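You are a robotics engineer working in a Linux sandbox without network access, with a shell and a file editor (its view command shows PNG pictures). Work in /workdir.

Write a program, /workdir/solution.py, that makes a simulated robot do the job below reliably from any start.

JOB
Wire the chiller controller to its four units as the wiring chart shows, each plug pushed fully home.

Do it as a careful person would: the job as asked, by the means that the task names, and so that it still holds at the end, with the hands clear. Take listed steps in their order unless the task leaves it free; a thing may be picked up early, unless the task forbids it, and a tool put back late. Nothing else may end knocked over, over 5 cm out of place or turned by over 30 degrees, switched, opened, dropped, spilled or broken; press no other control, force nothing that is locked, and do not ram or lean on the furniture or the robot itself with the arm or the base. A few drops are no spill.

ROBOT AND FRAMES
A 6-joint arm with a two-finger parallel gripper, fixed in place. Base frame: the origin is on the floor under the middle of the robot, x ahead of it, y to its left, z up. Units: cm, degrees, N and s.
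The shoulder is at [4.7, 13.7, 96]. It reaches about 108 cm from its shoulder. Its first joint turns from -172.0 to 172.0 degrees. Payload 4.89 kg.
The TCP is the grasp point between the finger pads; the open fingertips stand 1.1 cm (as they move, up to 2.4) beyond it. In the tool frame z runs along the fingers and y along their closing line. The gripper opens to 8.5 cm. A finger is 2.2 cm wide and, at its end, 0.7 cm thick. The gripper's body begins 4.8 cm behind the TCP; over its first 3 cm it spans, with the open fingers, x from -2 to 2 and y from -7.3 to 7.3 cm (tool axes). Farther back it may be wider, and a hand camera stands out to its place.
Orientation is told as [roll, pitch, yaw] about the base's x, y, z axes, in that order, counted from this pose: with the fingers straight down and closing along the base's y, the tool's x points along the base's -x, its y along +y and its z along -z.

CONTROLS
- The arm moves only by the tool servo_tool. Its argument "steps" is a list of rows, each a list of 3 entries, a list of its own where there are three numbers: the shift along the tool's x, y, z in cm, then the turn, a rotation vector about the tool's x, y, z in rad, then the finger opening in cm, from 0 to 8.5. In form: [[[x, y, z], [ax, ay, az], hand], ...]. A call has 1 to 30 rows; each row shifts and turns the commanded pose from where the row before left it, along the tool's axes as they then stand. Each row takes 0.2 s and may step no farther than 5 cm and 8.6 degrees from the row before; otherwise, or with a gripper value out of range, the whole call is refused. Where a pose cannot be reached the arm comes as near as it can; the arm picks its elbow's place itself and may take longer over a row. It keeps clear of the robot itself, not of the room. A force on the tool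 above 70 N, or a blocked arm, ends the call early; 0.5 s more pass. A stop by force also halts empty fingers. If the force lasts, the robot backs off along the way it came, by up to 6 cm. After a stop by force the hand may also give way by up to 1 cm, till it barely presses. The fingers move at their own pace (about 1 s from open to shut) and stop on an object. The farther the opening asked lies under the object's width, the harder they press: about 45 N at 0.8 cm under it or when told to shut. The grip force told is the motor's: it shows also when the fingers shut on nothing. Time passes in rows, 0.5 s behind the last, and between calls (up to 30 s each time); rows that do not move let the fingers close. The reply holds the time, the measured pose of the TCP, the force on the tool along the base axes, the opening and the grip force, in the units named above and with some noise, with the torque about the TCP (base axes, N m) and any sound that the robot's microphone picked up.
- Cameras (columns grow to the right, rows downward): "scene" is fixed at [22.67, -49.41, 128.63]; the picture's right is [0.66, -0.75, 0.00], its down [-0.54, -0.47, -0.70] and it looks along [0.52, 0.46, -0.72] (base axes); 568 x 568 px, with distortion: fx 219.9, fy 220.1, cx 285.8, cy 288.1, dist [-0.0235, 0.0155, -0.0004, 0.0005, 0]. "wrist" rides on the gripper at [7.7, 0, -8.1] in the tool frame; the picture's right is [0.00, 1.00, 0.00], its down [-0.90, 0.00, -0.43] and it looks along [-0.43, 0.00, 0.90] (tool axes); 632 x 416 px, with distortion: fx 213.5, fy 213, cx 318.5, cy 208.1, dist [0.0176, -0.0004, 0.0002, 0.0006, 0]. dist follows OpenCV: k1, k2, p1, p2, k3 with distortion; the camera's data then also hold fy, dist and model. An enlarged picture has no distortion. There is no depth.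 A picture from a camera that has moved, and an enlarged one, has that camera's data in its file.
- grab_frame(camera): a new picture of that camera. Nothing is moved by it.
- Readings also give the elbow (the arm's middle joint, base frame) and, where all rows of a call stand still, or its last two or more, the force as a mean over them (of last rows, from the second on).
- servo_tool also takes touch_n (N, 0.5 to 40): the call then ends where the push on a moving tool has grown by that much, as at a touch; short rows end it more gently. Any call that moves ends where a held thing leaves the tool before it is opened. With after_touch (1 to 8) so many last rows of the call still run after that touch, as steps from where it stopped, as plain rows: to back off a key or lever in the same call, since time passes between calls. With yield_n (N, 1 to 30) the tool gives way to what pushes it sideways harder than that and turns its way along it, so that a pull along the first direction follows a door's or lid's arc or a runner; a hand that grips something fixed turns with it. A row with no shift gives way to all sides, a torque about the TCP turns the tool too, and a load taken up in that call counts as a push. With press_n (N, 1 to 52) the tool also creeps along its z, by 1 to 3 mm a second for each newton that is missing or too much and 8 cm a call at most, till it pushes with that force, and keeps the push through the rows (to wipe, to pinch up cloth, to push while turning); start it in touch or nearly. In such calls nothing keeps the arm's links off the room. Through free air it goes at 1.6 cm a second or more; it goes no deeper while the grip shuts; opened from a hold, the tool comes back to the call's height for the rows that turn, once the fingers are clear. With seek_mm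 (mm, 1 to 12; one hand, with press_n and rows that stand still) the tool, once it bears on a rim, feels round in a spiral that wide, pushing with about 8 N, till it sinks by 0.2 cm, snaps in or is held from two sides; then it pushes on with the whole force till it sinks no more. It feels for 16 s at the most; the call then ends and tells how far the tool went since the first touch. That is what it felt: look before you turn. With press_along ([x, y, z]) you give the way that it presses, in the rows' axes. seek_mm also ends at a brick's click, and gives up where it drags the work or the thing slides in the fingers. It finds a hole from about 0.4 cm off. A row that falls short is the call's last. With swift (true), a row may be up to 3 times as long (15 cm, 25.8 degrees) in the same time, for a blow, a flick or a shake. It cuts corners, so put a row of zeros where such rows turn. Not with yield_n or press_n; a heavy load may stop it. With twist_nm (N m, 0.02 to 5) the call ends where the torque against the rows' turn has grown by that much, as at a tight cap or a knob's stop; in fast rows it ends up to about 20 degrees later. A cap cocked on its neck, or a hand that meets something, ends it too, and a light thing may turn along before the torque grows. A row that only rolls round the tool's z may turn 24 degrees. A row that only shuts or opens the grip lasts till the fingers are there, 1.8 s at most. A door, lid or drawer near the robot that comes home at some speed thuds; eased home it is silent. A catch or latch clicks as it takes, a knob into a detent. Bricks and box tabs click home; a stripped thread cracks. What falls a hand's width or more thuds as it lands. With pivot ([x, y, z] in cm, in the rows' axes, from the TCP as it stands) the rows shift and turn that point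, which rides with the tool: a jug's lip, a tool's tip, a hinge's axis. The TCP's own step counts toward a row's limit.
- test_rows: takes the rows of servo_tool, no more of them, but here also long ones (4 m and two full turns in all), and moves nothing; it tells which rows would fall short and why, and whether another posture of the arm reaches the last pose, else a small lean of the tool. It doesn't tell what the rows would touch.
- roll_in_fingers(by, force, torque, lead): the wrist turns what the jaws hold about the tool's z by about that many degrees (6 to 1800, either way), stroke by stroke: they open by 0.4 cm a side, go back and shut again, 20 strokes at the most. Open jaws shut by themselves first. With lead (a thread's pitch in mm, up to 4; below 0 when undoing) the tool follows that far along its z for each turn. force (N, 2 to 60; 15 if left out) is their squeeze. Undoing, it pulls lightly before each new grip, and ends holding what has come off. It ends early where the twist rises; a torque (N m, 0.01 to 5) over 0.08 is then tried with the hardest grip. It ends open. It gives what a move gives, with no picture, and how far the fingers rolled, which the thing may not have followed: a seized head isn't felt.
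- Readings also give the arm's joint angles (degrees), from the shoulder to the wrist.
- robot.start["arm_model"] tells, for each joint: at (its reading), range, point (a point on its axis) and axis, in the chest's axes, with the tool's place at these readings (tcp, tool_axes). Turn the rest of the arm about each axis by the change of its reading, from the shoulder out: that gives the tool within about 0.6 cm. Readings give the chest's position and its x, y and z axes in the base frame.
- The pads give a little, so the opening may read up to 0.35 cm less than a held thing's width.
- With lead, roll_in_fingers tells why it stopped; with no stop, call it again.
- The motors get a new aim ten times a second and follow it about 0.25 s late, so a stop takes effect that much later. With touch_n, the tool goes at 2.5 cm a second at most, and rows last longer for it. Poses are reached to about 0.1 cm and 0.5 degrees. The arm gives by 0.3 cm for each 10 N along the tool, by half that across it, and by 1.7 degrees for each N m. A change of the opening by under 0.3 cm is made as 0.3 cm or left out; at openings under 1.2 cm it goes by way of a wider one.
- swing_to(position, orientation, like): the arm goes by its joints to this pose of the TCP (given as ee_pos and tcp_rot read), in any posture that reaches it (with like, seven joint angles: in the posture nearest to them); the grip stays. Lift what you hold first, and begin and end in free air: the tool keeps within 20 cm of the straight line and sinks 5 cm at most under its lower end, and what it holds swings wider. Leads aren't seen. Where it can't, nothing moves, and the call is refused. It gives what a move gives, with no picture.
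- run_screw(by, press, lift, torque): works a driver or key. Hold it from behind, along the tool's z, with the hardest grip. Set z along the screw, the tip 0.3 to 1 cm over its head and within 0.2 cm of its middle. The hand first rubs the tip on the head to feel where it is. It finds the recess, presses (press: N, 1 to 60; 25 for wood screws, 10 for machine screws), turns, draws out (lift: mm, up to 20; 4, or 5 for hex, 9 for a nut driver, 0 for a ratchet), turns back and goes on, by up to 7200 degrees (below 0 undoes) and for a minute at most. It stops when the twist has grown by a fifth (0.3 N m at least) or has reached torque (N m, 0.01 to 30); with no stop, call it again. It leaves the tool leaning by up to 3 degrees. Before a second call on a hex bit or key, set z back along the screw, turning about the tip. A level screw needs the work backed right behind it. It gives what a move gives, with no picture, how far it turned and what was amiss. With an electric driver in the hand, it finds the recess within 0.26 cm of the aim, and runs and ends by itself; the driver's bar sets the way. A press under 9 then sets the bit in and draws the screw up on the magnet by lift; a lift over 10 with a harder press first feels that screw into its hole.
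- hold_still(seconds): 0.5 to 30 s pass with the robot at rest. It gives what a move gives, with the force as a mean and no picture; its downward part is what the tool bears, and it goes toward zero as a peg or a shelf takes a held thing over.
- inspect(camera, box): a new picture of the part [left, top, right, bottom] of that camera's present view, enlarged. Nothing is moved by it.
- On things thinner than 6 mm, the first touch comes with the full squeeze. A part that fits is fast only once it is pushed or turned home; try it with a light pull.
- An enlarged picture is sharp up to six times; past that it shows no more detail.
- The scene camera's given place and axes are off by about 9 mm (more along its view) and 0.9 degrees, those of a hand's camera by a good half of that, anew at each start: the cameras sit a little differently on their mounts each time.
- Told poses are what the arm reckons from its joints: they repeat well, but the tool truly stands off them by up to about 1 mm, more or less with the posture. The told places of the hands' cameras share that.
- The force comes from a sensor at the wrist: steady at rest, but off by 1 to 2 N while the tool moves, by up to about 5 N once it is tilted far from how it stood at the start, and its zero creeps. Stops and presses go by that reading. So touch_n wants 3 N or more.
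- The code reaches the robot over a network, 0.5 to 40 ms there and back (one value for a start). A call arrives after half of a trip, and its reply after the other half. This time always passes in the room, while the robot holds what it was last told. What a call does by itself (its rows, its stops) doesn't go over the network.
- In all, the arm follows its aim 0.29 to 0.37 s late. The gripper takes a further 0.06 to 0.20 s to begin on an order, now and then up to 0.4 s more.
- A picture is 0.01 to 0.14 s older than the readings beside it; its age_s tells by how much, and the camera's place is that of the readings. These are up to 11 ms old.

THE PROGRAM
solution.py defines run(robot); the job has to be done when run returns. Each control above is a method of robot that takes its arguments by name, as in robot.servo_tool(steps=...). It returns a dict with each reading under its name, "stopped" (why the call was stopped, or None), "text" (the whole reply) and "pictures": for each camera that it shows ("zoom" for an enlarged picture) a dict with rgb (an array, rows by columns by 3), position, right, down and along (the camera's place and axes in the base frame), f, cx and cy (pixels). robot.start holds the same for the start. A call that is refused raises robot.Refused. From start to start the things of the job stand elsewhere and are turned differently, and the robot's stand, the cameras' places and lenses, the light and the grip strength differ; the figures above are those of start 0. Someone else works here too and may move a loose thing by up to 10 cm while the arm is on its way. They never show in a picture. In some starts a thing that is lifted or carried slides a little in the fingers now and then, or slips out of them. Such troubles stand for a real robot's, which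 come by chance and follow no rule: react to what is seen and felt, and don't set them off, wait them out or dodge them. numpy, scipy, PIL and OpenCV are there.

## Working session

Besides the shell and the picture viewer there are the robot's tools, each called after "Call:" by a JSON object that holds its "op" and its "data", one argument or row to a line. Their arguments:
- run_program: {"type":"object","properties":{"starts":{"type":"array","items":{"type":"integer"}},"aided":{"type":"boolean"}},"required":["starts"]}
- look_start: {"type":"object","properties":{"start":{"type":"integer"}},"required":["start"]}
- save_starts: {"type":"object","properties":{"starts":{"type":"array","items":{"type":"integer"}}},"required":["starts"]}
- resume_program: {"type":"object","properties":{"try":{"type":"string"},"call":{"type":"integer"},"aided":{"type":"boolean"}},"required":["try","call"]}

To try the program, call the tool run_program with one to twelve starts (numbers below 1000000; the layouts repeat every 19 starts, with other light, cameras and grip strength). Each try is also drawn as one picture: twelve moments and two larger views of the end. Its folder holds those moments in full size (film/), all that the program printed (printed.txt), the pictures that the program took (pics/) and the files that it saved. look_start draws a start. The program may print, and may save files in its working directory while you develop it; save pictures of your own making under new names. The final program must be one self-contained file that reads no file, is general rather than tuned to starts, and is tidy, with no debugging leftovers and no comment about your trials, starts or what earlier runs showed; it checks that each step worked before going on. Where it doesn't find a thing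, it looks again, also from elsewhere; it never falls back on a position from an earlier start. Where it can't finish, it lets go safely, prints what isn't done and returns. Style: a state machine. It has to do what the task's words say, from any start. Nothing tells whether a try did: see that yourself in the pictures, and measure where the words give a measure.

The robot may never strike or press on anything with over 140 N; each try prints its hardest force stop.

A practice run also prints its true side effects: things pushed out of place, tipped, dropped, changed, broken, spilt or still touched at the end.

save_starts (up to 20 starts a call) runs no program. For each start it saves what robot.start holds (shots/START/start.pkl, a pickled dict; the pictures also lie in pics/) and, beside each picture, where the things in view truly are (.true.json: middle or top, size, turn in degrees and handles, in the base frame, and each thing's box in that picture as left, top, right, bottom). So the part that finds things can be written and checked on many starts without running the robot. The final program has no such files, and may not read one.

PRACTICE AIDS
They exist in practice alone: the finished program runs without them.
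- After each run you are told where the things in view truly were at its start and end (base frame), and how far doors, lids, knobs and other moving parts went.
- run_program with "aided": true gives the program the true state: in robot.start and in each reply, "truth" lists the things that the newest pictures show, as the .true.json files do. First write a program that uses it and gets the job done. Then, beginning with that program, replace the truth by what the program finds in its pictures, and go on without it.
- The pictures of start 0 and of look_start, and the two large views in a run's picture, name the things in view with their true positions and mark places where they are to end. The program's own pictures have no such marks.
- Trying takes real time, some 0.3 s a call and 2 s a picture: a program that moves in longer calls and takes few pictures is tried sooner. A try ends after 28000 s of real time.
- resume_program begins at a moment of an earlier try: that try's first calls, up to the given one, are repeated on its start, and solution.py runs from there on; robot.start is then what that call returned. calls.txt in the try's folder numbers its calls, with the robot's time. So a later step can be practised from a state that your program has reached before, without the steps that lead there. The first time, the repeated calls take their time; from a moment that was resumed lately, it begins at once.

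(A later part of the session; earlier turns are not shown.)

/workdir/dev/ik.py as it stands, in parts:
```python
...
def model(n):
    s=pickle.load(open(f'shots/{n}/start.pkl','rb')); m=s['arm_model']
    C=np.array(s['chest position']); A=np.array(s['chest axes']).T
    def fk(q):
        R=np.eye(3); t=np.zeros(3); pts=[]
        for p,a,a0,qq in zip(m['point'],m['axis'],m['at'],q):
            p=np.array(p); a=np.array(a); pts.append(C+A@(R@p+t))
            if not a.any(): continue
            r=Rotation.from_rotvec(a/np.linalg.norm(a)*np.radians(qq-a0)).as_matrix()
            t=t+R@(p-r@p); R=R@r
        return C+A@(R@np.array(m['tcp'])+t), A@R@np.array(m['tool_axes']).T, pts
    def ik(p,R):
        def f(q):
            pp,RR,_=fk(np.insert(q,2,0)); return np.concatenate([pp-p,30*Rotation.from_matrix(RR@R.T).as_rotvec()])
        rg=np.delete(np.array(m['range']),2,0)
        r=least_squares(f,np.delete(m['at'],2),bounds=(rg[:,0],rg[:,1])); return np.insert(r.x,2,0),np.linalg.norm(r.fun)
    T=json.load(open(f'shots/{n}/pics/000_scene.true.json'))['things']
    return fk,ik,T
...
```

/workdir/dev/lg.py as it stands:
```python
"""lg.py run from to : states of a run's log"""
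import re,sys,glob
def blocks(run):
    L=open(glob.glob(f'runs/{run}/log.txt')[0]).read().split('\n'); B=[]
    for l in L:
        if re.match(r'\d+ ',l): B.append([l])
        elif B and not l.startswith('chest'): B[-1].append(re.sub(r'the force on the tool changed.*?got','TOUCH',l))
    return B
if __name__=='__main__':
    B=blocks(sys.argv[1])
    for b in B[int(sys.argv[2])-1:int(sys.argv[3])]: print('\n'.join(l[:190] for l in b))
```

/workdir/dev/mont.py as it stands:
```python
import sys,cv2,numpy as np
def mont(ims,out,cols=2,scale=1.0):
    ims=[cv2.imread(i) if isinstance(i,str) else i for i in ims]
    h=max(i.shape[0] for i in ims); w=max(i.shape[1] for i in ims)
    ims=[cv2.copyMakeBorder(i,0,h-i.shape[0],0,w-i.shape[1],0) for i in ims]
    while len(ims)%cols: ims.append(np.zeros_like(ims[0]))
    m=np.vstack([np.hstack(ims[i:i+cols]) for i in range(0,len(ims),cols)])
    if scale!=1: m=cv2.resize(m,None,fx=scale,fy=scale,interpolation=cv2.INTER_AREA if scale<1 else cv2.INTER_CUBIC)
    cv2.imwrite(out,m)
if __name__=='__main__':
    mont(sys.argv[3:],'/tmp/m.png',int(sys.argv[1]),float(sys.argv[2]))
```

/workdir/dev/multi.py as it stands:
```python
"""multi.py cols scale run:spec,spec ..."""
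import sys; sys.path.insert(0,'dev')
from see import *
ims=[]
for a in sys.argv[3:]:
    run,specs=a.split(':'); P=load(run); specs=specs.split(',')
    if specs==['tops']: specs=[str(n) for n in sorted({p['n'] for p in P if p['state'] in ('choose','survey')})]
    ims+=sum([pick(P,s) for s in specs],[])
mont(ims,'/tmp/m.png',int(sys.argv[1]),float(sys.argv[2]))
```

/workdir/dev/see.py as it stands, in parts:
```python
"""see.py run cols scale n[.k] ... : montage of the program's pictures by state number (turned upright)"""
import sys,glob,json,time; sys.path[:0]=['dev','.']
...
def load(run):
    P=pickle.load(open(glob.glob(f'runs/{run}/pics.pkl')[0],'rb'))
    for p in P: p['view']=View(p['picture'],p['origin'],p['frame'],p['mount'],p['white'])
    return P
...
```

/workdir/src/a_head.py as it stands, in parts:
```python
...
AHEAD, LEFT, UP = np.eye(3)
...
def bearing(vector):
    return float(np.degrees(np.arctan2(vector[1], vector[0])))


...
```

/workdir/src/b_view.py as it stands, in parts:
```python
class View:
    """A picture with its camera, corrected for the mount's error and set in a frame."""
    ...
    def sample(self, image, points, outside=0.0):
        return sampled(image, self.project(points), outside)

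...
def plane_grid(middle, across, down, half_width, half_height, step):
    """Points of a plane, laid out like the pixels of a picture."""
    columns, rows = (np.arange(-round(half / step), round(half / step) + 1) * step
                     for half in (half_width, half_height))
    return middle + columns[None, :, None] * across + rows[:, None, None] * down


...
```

```bash
cd /workdir && python3 dev/cyc.py 013_start6 013_start10 | cut -c1-150
```

```text
== 013_start6 41 cycles
   5 g(-7.4,7.5|-35,0)>g(-8.4,9.8|-30,-0)
   12 b(-5.5,-16.1|-2,0)>b(-7.0,-21.6|-2,-0)
   19 y(-9.0,18.5|14,0)>y(-12.0,-1.4|-20,-0) g20/0/0.55/3.2
   26 y(-11.2,23.6|30,0)>S7
   36 y(-11.7,-2.0|-29,-0)>S-18
   46 b(-5.4,-10.1|-2,0)>b(-14.2,8.2|20,0)
   53 b(-6.5,-21.6|-32,0)>S2
   63 b(-12.9,9.5|54,-0)>S30 z1.08/p-11/c1.00
   73 r(-8.0,-27.8|-14,0)>r(-18.0,-0.6|20,0)
   80 r(-9.4,-33.2|-41,0)>S-7
   90 r(-17.7,1.1|61,0)>S18
   100 g(-8.3,9.6|-31,0)>g(-13.4,-11.2|-20,-0) g20/0/0.55/3.2 carry:stopped in row 2: the force on the tool passed its limit at  !the leads keep snagg
   108 g(-7.8,11.4|-28,0)>g(-13.4,-11.2|-20,-0) g20/0/0.2/2.5
   115 g(-1.2,11.0|-63,-0)>S-2 g10/38/0.08/3.5 PULL_OUT pull_out:TOUCH pull_out:TOUCH
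   120 g(-1.1,11.5|-66,0)>S-2 g10/20/0.08/2.9 PULL_OUT pull_out:TOUCH
   125 g(-1.1,11.2|-68,0)>S-2 g10/38/0.08/3.5 PULL_OUT pull_out:TOUCH pull_out:TOUCH
   130 g(-1.1,11.2|-68,-0)>S-2 g10/20/0.08/2.9 PULL_OUT pull_out:TOUCH
   135 g(-1.0,11.1|-70,0)>S-2 g10/38/0.08/3.5 PULL_OUT pull_out:TOUCH
   140 g(-0.9,11.0|-73,-0)>S-2 g10/20/0.08/2.9 PULL_OUT pull_out:TOUCH pull_out:TOUCH
   145 g(-0.9,10.8|-72,0)>S-2 g10/38/0.08/3.5 PULL_OUT pull_out:TOUCH
   150 g(-0.9,10.9|-73,0)>S-2 g10/20/0.08/2.9 PULL_OUT pull_out:TOUCH pull_out:TOUCH
   155 g(-0.9,10.8|-73,0)>S-2 g10/20/0.08/2.9 PULL_OUT pull_out:TOUCH pull_out:TOUCH
   160 g(-0.9,10.8|-73,0)>S-2 g10/38/0.08/3.5 PULL_OUT pull_out:TOUCH
   165 g(-0.9,10.9|-74,0)>S-2 g10/20/0.08/2.9 PULL_OUT pull_out:TOUCH pull_out:TOUCH
   170 g(-0.9,10.8|-73,-0)>S-2 g10/38/0.08/3.5 PULL_OUT pull_out:TOUCH
   175 g(-0.9,10.9|-73,0)>S-2 g10/38/0.08/3.5 PULL_OUT pull_out:TOUCH
   180 g(-0.9,10.8|-73,0)>S-2 g10/38/0.08/3.5 PULL_OUT pull_out:TOUCH
   185 g(-0.9,11.0|-73,0)>S-2 g10/38/0.08/3.5 PULL_OUT pull_out:TOUCH pull_out:TOUCH
   190 g(-0.9,10.8|-74,0)>S-2 g10/38/0.08/3.5 PULL_OUT pull_out:TOUCH
   195 g(-0.9,10.8|-73,0)>S-2 g10/20/0.08/2.9 PULL_OUT pull_out:TOUCH pull_out:TOUCH
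   200 g(-0.9,10.8|-73,0)>S-2 g10/38/0.08/3.5 PULL_OUT pull_out:TOUCH
   205 g(-0.9,10.9|-74,0)>S-2 g10/38/0.08/3.5 PULL_OUT pull_out:TOUCH
   210 g(-0.9,10.8|-73,0)>S-2 g10/38/0.08/3.5 PULL_OUT pull_out:TOUCH
   215 g(-0.9,10.9|-73,0)>S-2 g10/38/0.08/3.5 PULL_OUT pull_out:TOUCH pull_out:TOUCH
   220 g(-0.9,10.8|-73,-0)>S-2 g10/38/0.08/3.5 PULL_OUT pull_out:TOUCH
   225 g(-0.9,11.0|-73,-0)>S-2 g10/20/0.08/2.9 PULL_OUT pull_out:TOUCH
   230 g(-0.9,10.8|-73,0)>S-2 g10/38/0.08/3.5 PULL_OUT pull_out:TOUCH
   235 r(-4.3,20.6|31,-0)>S18 g33/0/0.2/3.2 z1.31/p-24/c1.00
   245 g(-0.9,11.1|-72,0)>S-2 g10/38/0.08/3.5 PULL_OUT pull_out:TOUCH
   250 g(-0.9,10.8|-73,0)>S-2 g10/38/0.08/3.5 PULL_OUT pull_out:TOUCH
== 013_start10 98 cycles
   5 r(-3.6,-16.9|-15,0)>r(-6.6,-12.8|-15,-0)
   12 y(-17.5,16.2|-13,-0)>y(-17.8,0.6|-20,-0) g20/0/0.55/3.2
   19 y(-15.7,21.7|21,-0)>S7
   29 y(-16.5,-1.0|-39,-0)>S-18 !the fingers don't get to a
   34 y(-16.6,-1.0|-39,0)>S-18 g10/0/0.08/2.2 PULL_OUT
   39 y(-20.7,-0.9|-70,0)>S-18 !the fingers don't get to a
   44 y(-20.7,-0.9|-70,-0)>S-18 g10/0/0.08/2.2 PULL_OUT
   49 y(-22.6,2.1|-82,-1)>S-18 !the fingers don't get to a
   54 y(-22.6,2.2|-82,-1)>S-18 g10/0/0.08/2.2 PULL_OUT
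   59 y(-25.6,5.2|-100,-1)>S-18 !the fingers don't get to a
   64 y(-25.7,5.2|-100,-0)>S-18 g10/0/0.08/2.2 PULL_OUT
   69 y(-16.6,3.3|-89,0)>S-18 !the fingers don't get to a
   74 y(-16.6,3.3|-89,0)>S-18 g10/0/0.08/2.2 PULL_OUT
   79 y(-14.8,6.5|-79,0)>S-18 !the fingers don't get to a
   84 y(-14.8,6.5|-79,0)>S-18 g10/0/0.08/2.2 PULL_OUT
   89 y(-26.5,16.8|-149,-0)>S-18 g20/180/0.2/3.2 TURN_ROUND
   97 y(-23.6,16.6|-100,-0)>S-18 !the fingers don't get to a
   102 y(-23.6,16.6|-100,-0)>S-18 g10/0/0.08/2.2 PULL_OUT
   107 y(-23.9,20.4|-117,-0)>S-18 !the fingers don't get to a
   112 y(-23.9,20.4|-117,-0)>S-18 g10/0/0.08/2.2 PULL_OUT
   117 y(-22.9,24.1|-134,0)>S-18 !the fingers don't get to a
   122 y(-22.9,24.1|-134,-0)>S-18 g10/0/0.08/2.2 PULL_OUT
   127 y(-20.9,27.2|-147,-0)>S-18 g20/180/0.2/3.2 TURN_ROUND
   135 y(-20.5,25.8|-112,-0)>S-18 !the fingers don't get to a
   140 y(-20.5,25.8|-112,0)>S-18 g10/0/0.08/2.2 PULL_OUT
   145 y(-20.0,29.7|-132,-0)>S-18 !the fingers don't get to a
   150 y(-19.9,29.8|-131,-1)>S-18 g10/0/0.08/2.2 PULL_OUT
   155 y(-17.9,33.1|-148,-0)>S-18 g20/180/0.2/3.2 TURN_ROUND
   163 y(-16.0,29.4|-115,-1)>S-18 !the fingers don't get to a
   168 y(-16.0,29.4|-115,-1)>S-18 g10/0/0.08/2.2 PULL_OUT
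   173 y(-15.2,33.3|-137,-1)>S-18 g20/180/0.2/3.2 TURN_ROUND
   181 y(-14.2,30.5|-115,-1)>S-18 !the fingers don't get to a
   186 y(-14.2,30.5|-115,-1)>S-18 g10/0/0.08/2.2 PULL_OUT
   191 y(-12.5,33.9|-134,-1)>S-18 !the fingers don't get to a
   196 y(-12.5,34.0|-134,-1)>S-18 g10/0/0.08/2.2 PULL_OUT
   201 y(-9.8,31.5|-131,-0)>S-18 !the fingers don't get to a
   206 y(-9.8,31.5|-131,-0)>S-18 g10/0/0.08/2.2 PULL_OUT
   211 y(-10.9,35.8|-144,-1)>S-18 g20/180/0.2/3.2 TURN_ROUND
   219 y(1.9,6.3|2,0)>S-18 !a plug doesn't lie as it s
   223 y(-11.1,32.6|-111,-0)>S-18 z1.05/p-0/c0.55 !the fingers don't get to a
   228 y(1.9,6.2|3,0)>S-18 g10/180/0.08/2.2 z2.86/p-12/c0.28 PULL_OUT pull_out:TOUCH
   233 y(-11.7,32.7|-118,-0)>S-18 g10/-20/0.08/2.9 z1.17/p0/c0.39 PULL_OUT
   239 RESURVEY
   241 RESURVEY y(-14.6,25.5|-133,0)>S-18 !the fingers don't get to a
   247 RESURVEY
   249 RESURVEY y(-14.6,25.5|-133,-0)>S-18 g10/0/0.08/2.2 PULL_OUT
   255 RESURVEY
   257 RESURVEY y(-12.3,28.7|-135,-1)>S-18 !the fingers don't get to a
   263 RESURVEY
   265 RESURVEY y(-12.4,28.8|-135,-1)>S-18 g10/0/0.08/2.2 PULL_OUT
   271 RESURVEY
   273 RESURVEY b(-6.7,0.7|27,-0)>b(-13.0,8.4|20,0)
   281 RESURVEY
   282 b(-5.1,-4.7|5,-0)>S2
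   293 RESURVEY
   295 RESURVEY b(-11.7,10.3|29,1)>S30 g20/0/0.55/3.2
   306 RESURVEY
   307 y(-11.3,32.7|-143,-0)>S-18 g10/180/0.08/2.2 z1.10/p0/c0.39 PULL_OUT
   313 RESURVEY
   315 RESURVEY y(-23.6,25.9|-134,-1)>S-18 !the fingers don't get to a
   321 RESURVEY y(-4.1,7.0|-9,0)>S-18 g10/38/0.08/3.5 z1.05/p11/c0.19 PULL_OUT pull_out:TOUCH
   327 RESURVEY
   329 RESURVEY y(-25.1,25.4|-119,0)>S-18 g10/0/0.08/2.2 PULL_OUT
   335 RESURVEY y(-5.9,20.9|59,0)>S-18 !a plug doesn't lie as it s
   340 RESURVEY
   342 RESURVEY y(-23.5,29.1|-127,-1)>S-18 !the fingers don't get to a
   348 RESURVEY
   350 RESURVEY y(-23.5,29.0|-127,0)>S-18 g10/0/0.08/2.2 PULL_OUT
   355 y(-21.3,32.3|-138,-0)>S-18 g20/180/0.2/3.2 TURN_ROUND
   364 RESURVEY
   366 RESURVEY y(-18.0,27.3|-108,-0)>S-18 !the fingers don't get to a
```

```bash
cd /workdir && python3 dev/lg.py 013_start10 29 43 | cut -c1-170 | grep -v "^[0-9]* \(survey\|rise\|choose\)\|loose"; python3 dev/lg.py 013_start6 102 120 | cut -c1-190 | grep -v "^[0-9]* \(survey\|rise\|choose\)"; python3 dev/multi.py 3 0.75 013_start10:29,31,32 013_start6:108,115,117 
```

```text
   -> y(-16.5,-1.0,0.84|-39,-0) [ -0.01 -18.     3.01] None lead yellow
31 study call 136 t 220.1
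   rest y(-16.5,-1.0,0.83|-39,-0) conf 1.00 roll 1 err [-0.15  0.12  0.04] yaw 0 tilt 90
    y(-16.5,-1.0,0.83|-39,-0) {'front': 0.9, 'lean': 20, 'twist': 0, 'floor': 0.2, 'opening': 3.2}
32 pick_up call 140 t 225.1
   fit y(-16.5,-1.0,0.84|-39,0) conf 0.25 d [0.01 0.   0.01] [-0.4 -0.9 -0.4] err [-0.15  0.12  0.05] yaw -0 tilt 90
   SETBACK the fingers don't get to a plug
   -> y(-16.6,-1.0,0.84|-39,0) [ -0.01 -18.     3.01] None lead yellow
36 study call 152 t 243.6
   rest y(-16.5,-1.0,0.78|-39,-0) conf 1.00 roll 1 err [-0.14  0.13 -0.  ] yaw 0 tilt 90
    y(-18.6,0.7,0.85|-39,-0) {'front': 1.05, 'lean': 10, 'twist': 0, 'floor': 0.08, 'opening': 2.2}
37 pull_out call 156 t 249.8
   width 0.88 36.0 F [ 0.77 -0.08  0.57] off [-0.04 -0.02  0.02]
   SETBACK the plugs can't be laid clear
   -> y(-20.7,-0.9,0.84|-70,0) [ -0.01 -18.     3.01] None lead yellow
41 study call 172 t 280.7
   rest y(-20.6,-1.0,0.84|-70,-0) conf 1.00 roll 2 err [-0.1   0.16  0.05] yaw 0 tilt 90
    y(-20.6,-1.0,0.84|-70,-0) {'front': 0.9, 'lean': 20, 'twist': 0, 'floor': 0.2, 'opening': 3.2}
42 pick_up call 176 t 286.3
   fit y(-20.6,-1.0,0.84|-70,0) conf 0.21 d [0.01 0.   0.  ] [-0.7 -0.9 -0.4] err [-0.09  0.16  0.05] yaw -0 tilt 90
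   SETBACK the fingers don't get to a plug
102 study call 382 t 716.0
   rest g(-8.2,9.7,0.82|-29,-1) conf 0.84 roll 7 err [-0.05 -0.05  0.06] yaw 1 tilt 90
    g(-8.2,9.7,0.82|-29,-1) {'front': 0.9, 'lean': 20, 'twist': 0, 'floor': 0.55, 'opening': 3.2}
103 pick_up call 386 t 721.6
   fit g(-8.2,9.7,0.84|-30,0) conf 0.75 d [ 0.01 -0.03  0.03] [-5.6 -1.  -0.9] err [-0.05 -0.09  0.08] yaw -0 tilt 90
   width 1.59 40.9 F [1.33 1.6  0.21] off [ 0.04 -0.02  0.02]
104 carry call 392 t 732.3
   ! 393 stopped in row 2: the force on the tool passed its limit at 70 N (the readings are from after the stop); the commanded pose is now the measured one None [2.0, -0.2, 0.2]
   width 1.59 40.8 F [ 1.63  1.24 -0.36] off [0.01 0.01 0.  ]
   SETBACK the leads keep snagging
   F [ 1.63  1.24 -0.36] off [0.01 0.01 0.  ]
105 give_up_plug call 394 t 734.8
106 lay_down call 395 t 737.8
   ! 396 stopped in row 9: TOUCH None [2.6, -0.2, 0.2]
   loose g(-7.8,11.4,0.84|-28,0) g(-3.7,12.3,0.83|-36,0)
   -> g(-7.8,11.4,0.84|-28,0) None g(-13.4,-11.2,0.85|-20,-0) lead green
110 study call 406 t 756.9
   rest g(-7.7,11.4,0.82|-28,0) conf 1.00 roll 2 err [-0.08 -0.02  0.06] yaw -0 tilt 90
    g(-7.7,11.4,0.82|-28,0) {'front': 0.9, 'lean': 20, 'twist': 0, 'floor': 0.2, 'opening': 2.5}
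111 pick_up call 410 t 762.5
   fit g(-7.7,11.3,0.87|-28,1) conf 0.99 d [ 0.01 -0.01  0.05] [-1.7 -0.7 -0.1] err [-0.08 -0.04  0.11] yaw -0 tilt 90
   width 1.59 41.0 F [ 1.8   1.03 -0.25] off [-0.02 -0.01  0.03]
112 carry call 416 t 773.1
   F [2.03 1.49 0.42] off [-0.11 -0.04  0.1 ]
113 lay_down call 418 t 789.5
   loose g(-12.9,-12.9,0.84|-80,0) g(-1.2,11.0,0.83|-63,-0)
   -> g(-1.2,11.0,0.83|-63,-0) [-0.  -2.2  3. ] None lead green
117 study call 429 t 808.2
   rest g(-1.2,11.0,0.84|-64,0) conf 1.00 roll 4 err [-0.07  0.02  0.08] yaw 0 tilt 90
    g(-5.5,16.6,0.85|-30,-0) {'front': 1.05, 'lean': 10, 'twist': 38, 'floor': 0.08, 'opening': 3.5300000000000002}
118 pull_out call 433 t 813.6
   width 0.22 41.2 F [0.59 6.12 0.33] off [-0.08  0.34  0.05]
   ! 439 stopped in row 3: TOUCH None [4.7, 1.7, -2.6]
   ! 440 stopped in row 3: TOUCH None [4.2, 1.5, -2.9]
   SETBACK the plugs can't be laid clear
```

View /tmp/m.png

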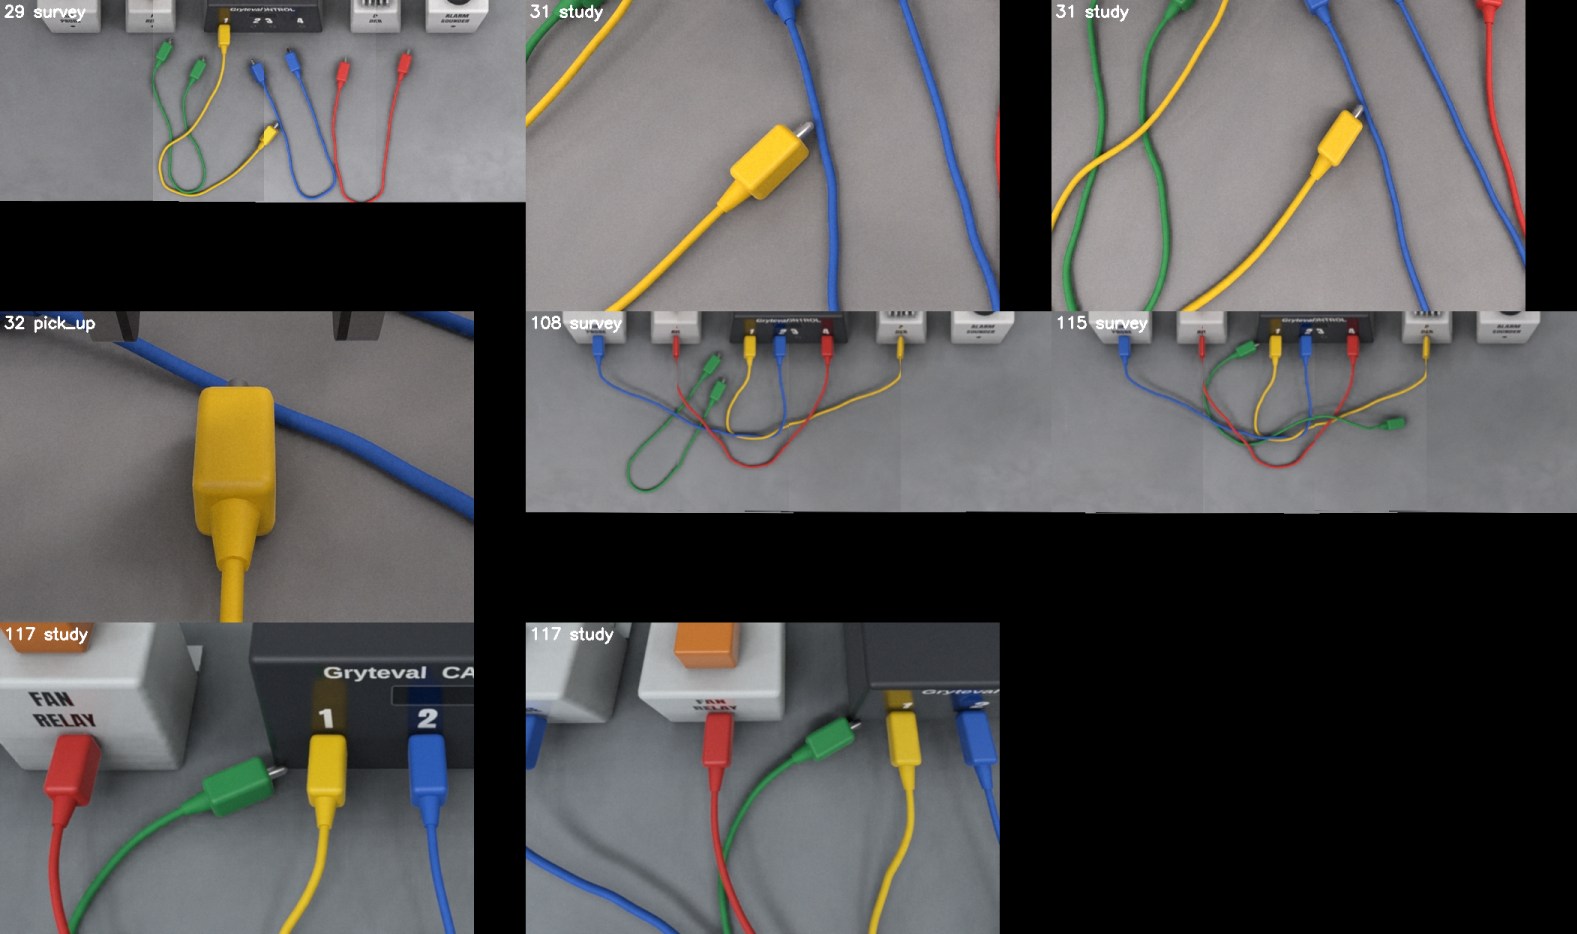

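```bash
cd /workdir && python3 dev/cyc.py -o 013_start3 013_start5 013_start8 | cut -c1-170; cat > dev/hue2.py <<'EOF'
import sys; sys.path.insert(0,'dev')
from see import *
for run in sys.argv[1:]:
    P=load(run); H=[]
    out=[]
    for st in (('survey',),('pick_up','aim')):
        hs=[]
        for p in P:
            if p['state'] in st:
                h,s,v=cv2.split(cv2.cvtColor(cv2.GaussianBlur(p['view'].rgb,(0,0),.6),cv2.COLOR_RGB2HSV)); h=(h+30)%360-30
                m=(s>.5)&(s*v>30); hs.append(h[m][::3])
        h=np.concatenate(hs)
        out.append(' '.join('%d/%d/%d'%tuple(np.percentile(h[(h>a)&(h<b)],[2,50,98])) if ((h>a)&(h<b)).any() else '-' for a,b in((-30,18),(30,80),(90,180),(190,270))))
    print(run,P[0]['white'],' | '.join(out))
EOF
python3 dev/hue2.py 013_start{3,4,5,6,8,9,10,14} 012_start{1,2,7,18}
```

```text
== 013_start3 35 cycles
   29 y(-12.0,-1.2|-23,-0)>S-18 g10/0/0.08/2.2 PULL_OUT
   61 b(-10.2,13.4|39,0)>S30 g10/38/0.08/3.5 z1.53/p-23/c1.00 PULL_OUT
   66 b(-13.6,3.8|79,-0)>S30 g20/0/0.55/3.2 z1.48/p-22/c0.99 w1.68
   83 r(-10.3,-30.1|-38,0)>S-7 aim[0.84 [-0.06, -0.05, -0.08] [-0.7, -3.8, 0.3]]
   103 g(-7.5,8.5|61,0)>g(-14.8,-11.8|-20,-0) g10/0/0.08/2.2 PULL_OUT pull_out:TOUCH
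   115 g(-7.7,9.9|35,0)>S-2 carry:TOUCH !the leads keep snagging GIVE_UP_PLUG give_up_plug:TOUCH
   123 g(-9.6,8.9|35,-0)>S-2 g20/0/0.55/3.2 z1.03/p-9/c0.87 carry:TOUCH !the leads keep snagging GIVE_UP_PLUG
   131 g(-11.4,-10.7|-55,1)>S-30 g20/0/0.55/3.2 w1.68 carry:TOUCH !the leads keep snagging GIVE_UP_PLUG give_up_plug:TOUCH
   139 g(-11.2,-11.6|-51,0)>S-30 g10/20/0.08/2.9 PULL_OUT pull_out:TOUCH !the fingers don't get to a
   144 g(-11.1,-10.7|-50,0)>S-30 g10/0/0.08/2.2 PULL_OUT pull_out:TOUCH rise:TOUCH
   159 g(-8.8,11.9|73,0)>S-2 g20/0/0.55/3.2 carry:TOUCH !the leads keep snagging GIVE_UP_PLUG give_up_plug:stopped in row 4: the held thing left the tool; the commande
   167 g(-8.9,11.9|74,1)>S-2 g20/0/0.55/3.2 carry:TOUCH !the leads keep snagging GIVE_UP_PLUG give_up_plug:stopped in row 4: the held thing left the tool; the commande
   175 g(-8.6,11.8|68,0)>S-2 g20/0/0.55/3.2 w1.79 carry:stopped in row 7: the held thing left the tool; the commande LOST_PLUG !the plugs keep slipping ou
   182 g(-8.8,11.7|69,0)>S-2 g20/0/0.55/3.2 w1.68 carry:TOUCH !the leads keep snagging GIVE_UP_PLUG give_up_plug:TOUCH
   190 g(-9.4,11.7|70,0)>S-2 g20/0/0.55/3.2 carry:TOUCH LOST_PLUG !the plugs keep slipping ou
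   197 g(-8.7,11.5|65,-0)>S-2 g20/0/0.55/3.2 carry:TOUCH !the leads keep snagging GIVE_UP_PLUG give_up_plug:TOUCH
   205 g(-9.1,11.6|68,0)>S-2 g20/0/0.55/3.2 carry:stopped in row 6: the held thing left the tool; the commande LOST_PLUG !the plugs keep slipping ou
   212 g(-8.9,11.3|64,0)>S-2 g10/-20/0.08/2.9 PULL_OUT pull_out:TOUCH
   217 g(-9.7,11.6|57,-0)>S-2 g10/20/0.08/2.9 PULL_OUT pull_out:TOUCH
   222 g(-9.5,11.1|51,0)>S-2 g20/0/0.55/3.2 w1.68 carry:stopped in row 7: the held thing left the tool; the commande LOST_PLUG !the plugs keep slipping ou
   229 g(-8.9,10.8|44,-0)>S-2 g20/0/0.55/3.2 carry:TOUCH !the leads keep snagging GIVE_UP_PLUG give_up_plug:TOUCH
   237 g(-9.5,10.8|45,-0)>S-2 g20/0/0.55/3.2 carry:TOUCH LOST_PLUG !the plugs keep slipping ou
== 013_start5 24 cycles
   73 g(-8.0,7.3|7,0)>g(-12.0,-10.2|-20,-0) carry:TOUCH !the leads keep snagging GIVE_UP_PLUG give_up_plug:TOUCH
   81 g(-10.0,2.9|4,-0)>g(-12.0,-10.2|-20,-0) g25/38/0.08/3.5 z0.85/p0/c0.56 PULL_OUT pull_out:TOUCH
   86 g(-12.1,6.0|40,-0)>g(-12.0,-10.2|-20,-0) carry:TOUCH !the leads keep snagging GIVE_UP_PLUG give_up_plug:TOUCH
   94 g(-11.8,4.0|32,0)>g(-12.0,-10.2|-20,-0) g10/20/0.08/2.9 PULL_OUT pull_out:TOUCH
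   99 g(-13.1,3.1|38,-0)>g(-12.0,-10.2|-20,-0) g10/20/0.08/2.9 PULL_OUT pull_out:TOUCH
   104 g(-13.2,3.1|40,-0)>g(-12.0,-10.2|-20,-0) g10/-38/0.08/3.5 PULL_OUT pull_out:TOUCH
   109 g(-12.1,-2.2|-12,0)>g(-12.0,-10.2|-20,-0) g20/0/0.55/3.2 carry:TOUCH !the leads keep snagging GIVE_UP_PLUG give_up_plug:TOUCH
   127 g(-10.5,2.8|71,-0)>S-2 g10/0/0.08/2.2 PULL_OUT
   132 g(-13.1,-1.6|73,0)>S-2 aim[0.66 [0.05, 0.05, -0.02] [0.1, -0.5, -0.3]]
   142 y(-1.8,22.3|27,-0)>y(-12.4,-1.6|-20,-0) g10/0/0.08/2.2 PULL_OUT
   154 y(-5.9,25.0|23,0)>S7 g20/0/0.55/3.2 aim[0.77 [0.23, 0.05, 0.18] [0.0, -7.5, 0.2]]
   164 y(-9.9,-1.2|-51,-1)>S-18 z1.35/p-24/c1.00
== 013_start8 21 cycles
   63 b(-9.4,10.2|41,-0)>S30 g10/0/0.08/2.2 z1.28/p-18/c1.00 PULL_OUT pull_out:TOUCH
   68 b(-9.0,9.8|34,-0)>S30 g10/-20/0.08/2.9 z1.26/p-18/c1.00 PULL_OUT rise:None thud [0.6, 0.2, 0.2]
   73 b(-14.3,12.7|46,0)>S30 z1.21/p-12/c0.89
   110 g(-5.2,7.5|18,0)>S-2 g20/-22/0.55/3.2 carry:TOUCH !the leads keep snagging GIVE_UP_PLUG give_up_plug:TOUCH
   118 g(-5.1,7.6|7,0)>S-2 g10/20/0.08/2.9 PULL_OUT pull_out:TOUCH
   123 g(-5.1,8.2|19,0)>S-2 g10/20/0.08/2.9 PULL_OUT pull_out:TOUCH
   148 g(-6.0,-10.2|-15,-2)>None PUSH_AGAIN
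013_start3 [1.01 1.   0.99] -4/1/3 40/47/53 130/137/153 212/220/224 | 0/1/2 42/46/50 133/136/138 213/220/223
013_start4 [0.97 1.01 1.02] -3/1/4 41/45/46 135/137/139 219/221/223 | 0/1/2 42/45/46 135/137/139 218/220/223
013_start5 [0.96 0.99 1.04] -3/1/3 41/44/46 135/137/142 218/220/223 | 0/1/2 41/45/46 135/137/140 218/220/223
013_start6 [0.97 1.01 1.02] -5/1/4 40/44/46 135/137/148 214/221/223 | 0/1/2 42/45/47 135/137/139 219/220/223
013_start8 [1.03 1.01 0.95] -3/1/4 40/46/53 133/136/142 218/221/223 | 0/1/2 42/46/49 134/136/139 219/220/223
013_start9 [0.97 1.   1.03] -5/0/2 41/45/46 136/138/141 220/221/223 | 0/1/1 42/44/46 135/138/140 219/220/224
013_start10 [1.03 0.99 0.97] 0/1/4 39/46/53 132/136/138 219/221/223 | 0/1/2 42/45/49 130/136/140 219/220/224
013_start14 [1.06 0.99 0.95] -3/1/4 40/46/53 132/136/141 219/221/224 | 0/1/2 41/46/52 133/136/137 219/220/224
012_start1 [0.99 1.01 1.01] 0/1/4 41/46/48 135/137/143 218/220/223 | 0/1/2 42/45/48 134/137/139 219/220/223
012_start2 [0.98 1.   1.02] -4/0/4 41/45/48 135/137/142 219/221/223 | 0/1/2 42/45/47 135/137/139 219/220/223
012_start7 [1.06 1.   0.94] 0/1/4 40/46/55 133/136/157 210/221/223 | 1/2/3 41/45/47 133/136/138 219/220/223
012_start18 [0.99 1.   1.01] -4/1/4 41/45/46 135/137/139 219/221/223 | 0/1/2 41/45/46 135/137/140 219/220/223
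```

```bash
cd /workdir && python3 dev/multi.py 3 0.8 013_start3:103,108,115,131,149,159 013_start5:73,81,109 013_start8:103,110,128
```

```text
(no output)
```

View /tmp/m.png

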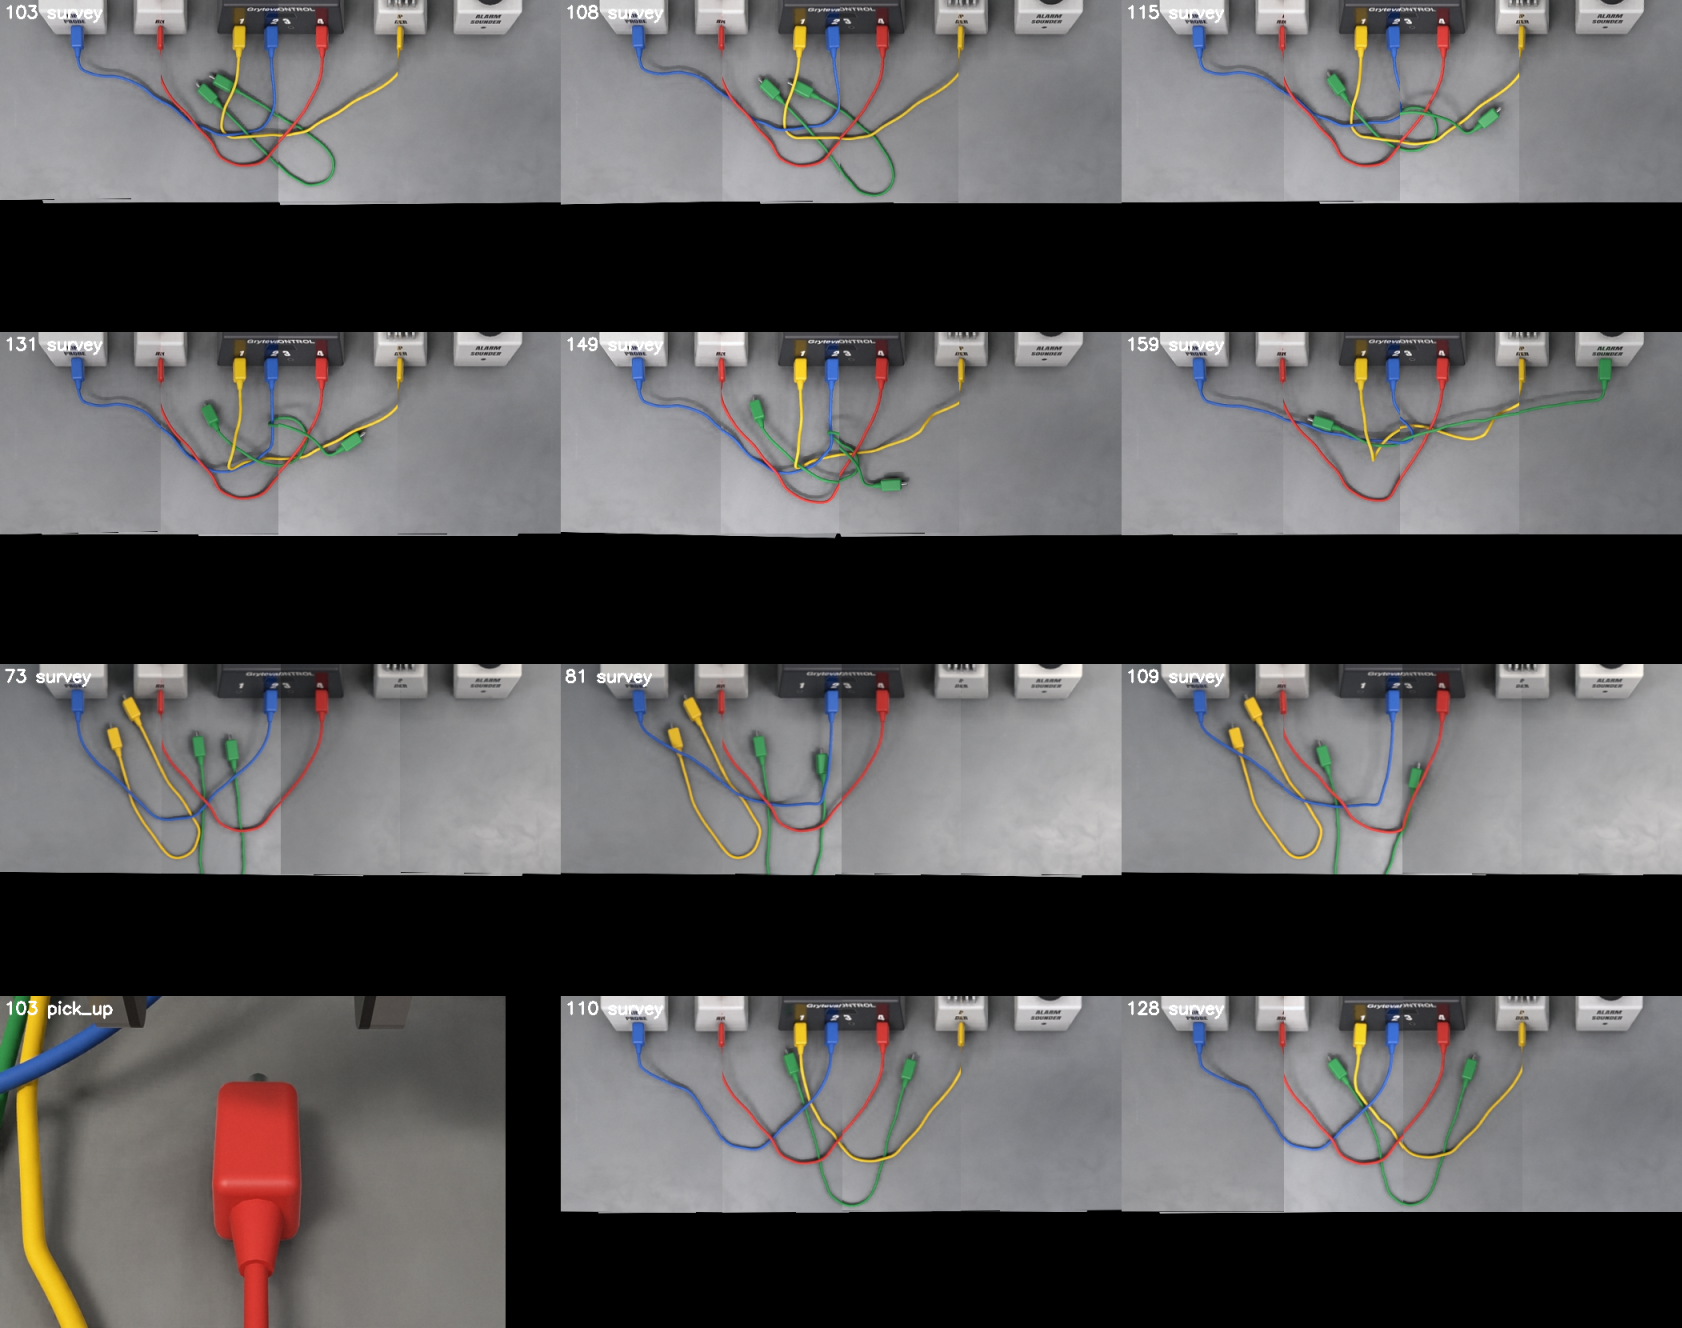

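```bash
cd /workdir && cat dev/ik.py | head -50; cat > dev/wide.py <<'EOF'
import sys; sys.path.insert(0,'dev')
from see import *
ims=[]
for run in sys.argv[1:]:
    P=load(run); p=P[-1]; s=run.split('start')[1]
    st=pickle.load(open(f'shots/{s}/start.pkl','rb'))
    v=View(st['pictures']['scene'],p['origin'],p['frame'])
    grid=plane_grid(np.array([-12,0,0.]),-LEFT,-AHEAD,90,32,.25)
    im=np.clip(v.sample(v.rgb,grid),0,255).astype(np.uint8)[...,::-1].copy()
    for y in range(-80,81,20): cv2.putText(im,str(y),(int((90-y)*4)-10,250),0,.4,(0,0,255),1); cv2.line(im,(int((90-y)*4),225),(int((90-y)*4),238),(0,0,255))
    cv2.line(im,(0,int((20+33)*4)),(720,int((20+33)*4)),(0,255,255))
    cv2.putText(im,s,(5,22),0,.7,(255,255,255),2); ims.append(im)
    print(s,p['origin'],bearing(p['frame'][:,0]).__round__(1), 'shoulder', p['frame'].T@(np.array(st['arm_model']['joints'][1]['point'] if 'joints' in st['arm_model'] else [0,0,0])+np.array(st['chest position'])-p['origin']))
mont(ims,'/tmp/m.png',2,1.0)
EOF
python3 dev/wide.py 013_start{3,4,5,8,9,10} 012_start{1,2}
```

```text
import sys,glob,json,pickle,numpy as np
exec(open('src/a_head.py').read())
def model(n):
    s=pickle.load(open(f'shots/{n}/start.pkl','rb')); m=s['arm_model']
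    C=np.array(s['chest position']); A=np.array(s['chest axes']).T
    def fk(q):
        R=np.eye(3); t=np.zeros(3); pts=[]
        for p,a,a0,qq in zip(m['point'],m['axis'],m['at'],q):
            p=np.array(p); a=np.array(a); pts.append(C+A@(R@p+t))
            if not a.any(): continue
            r=Rotation.from_rotvec(a/np.linalg.norm(a)*np.radians(qq-a0)).as_matrix()
            t=t+R@(p-r@p); R=R@r
        return C+A@(R@np.array(m['tcp'])+t), A@R@np.array(m['tool_axes']).T, pts
    def ik(p,R):
        def f(q):
            pp,RR,_=fk(np.insert(q,2,0)); return np.concatenate([pp-p,30*Rotation.from_matrix(RR@R.T).as_rotvec()])
        rg=np.delete(np.array(m['range']),2,0)
        r=least_squares(f,np.delete(m['at'],2),bounds=(rg[:,0],rg[:,1])); return np.insert(r.x,2,0),np.linalg.norm(r.fun)
    T=json.load(open(f'shots/{n}/pics/000_scene.true.json'))['things']
    return fk,ik,T
if __name__=='__main__':
  for f in sorted(glob.glob('runs/00[78]_*/survey.pkl')):
    d=pickle.load(open(f,'rb')); n=int(f.split('start')[1].split('/')[0])
    fk,ik,T=model(n); F=turned(-45); o=d['origin']; out=[]
    for y in (30,-30):
        for lean in (20,27,34):
            q,e=ik(o+F@[-2.4,y,5],F@hand_axes(0,lean)); out.append(f'{e:.1f}/{q[3]:.0f}/{q[5]:.0f}')
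    print(n,o.round(0),out)
    if n in (13,7):
      for (x,y) in ((-8,28),(-8,15),(-8,-28),(-28,-25),(-28,25),(-28,0)):
        print('   ',x,y,[(yaw,round(ik(o+F@[x,y,2.8],F@hand_axes(yaw,20))[1],1)) for yaw in (-135,-90,-45,0,45,90,135,180)])
3 [ 78.78 -37.94  73.96] -45.1 shoulder [-82.49 -28.99  22.05]
4 [ 71.79 -30.77  73.91] -45.0 shoulder [-72.54 -28.96  22.09]
5 [ 61.26 -41.43  74.03] -45.0 shoulder [-72.62 -14.08  21.98]
8 [ 71.85 -44.87  74.02] -45.0 shoulder [-82.51 -19.11  21.98]
9 [ 68.2  -41.43  74.03] -45.0 shoulder [-77.51 -18.98  21.99]
10 [ 68.33 -34.22  74.01] -45.0 shoulder [-72.51 -24.12  21.99]
1 [ 75.37 -34.3   73.97] -45.1 shoulder [-77.51 -29.1   22.04]
2 [ 68.31 -41.44  74.07] -45.0 shoulder [-77.62 -19.01  21.95]
```

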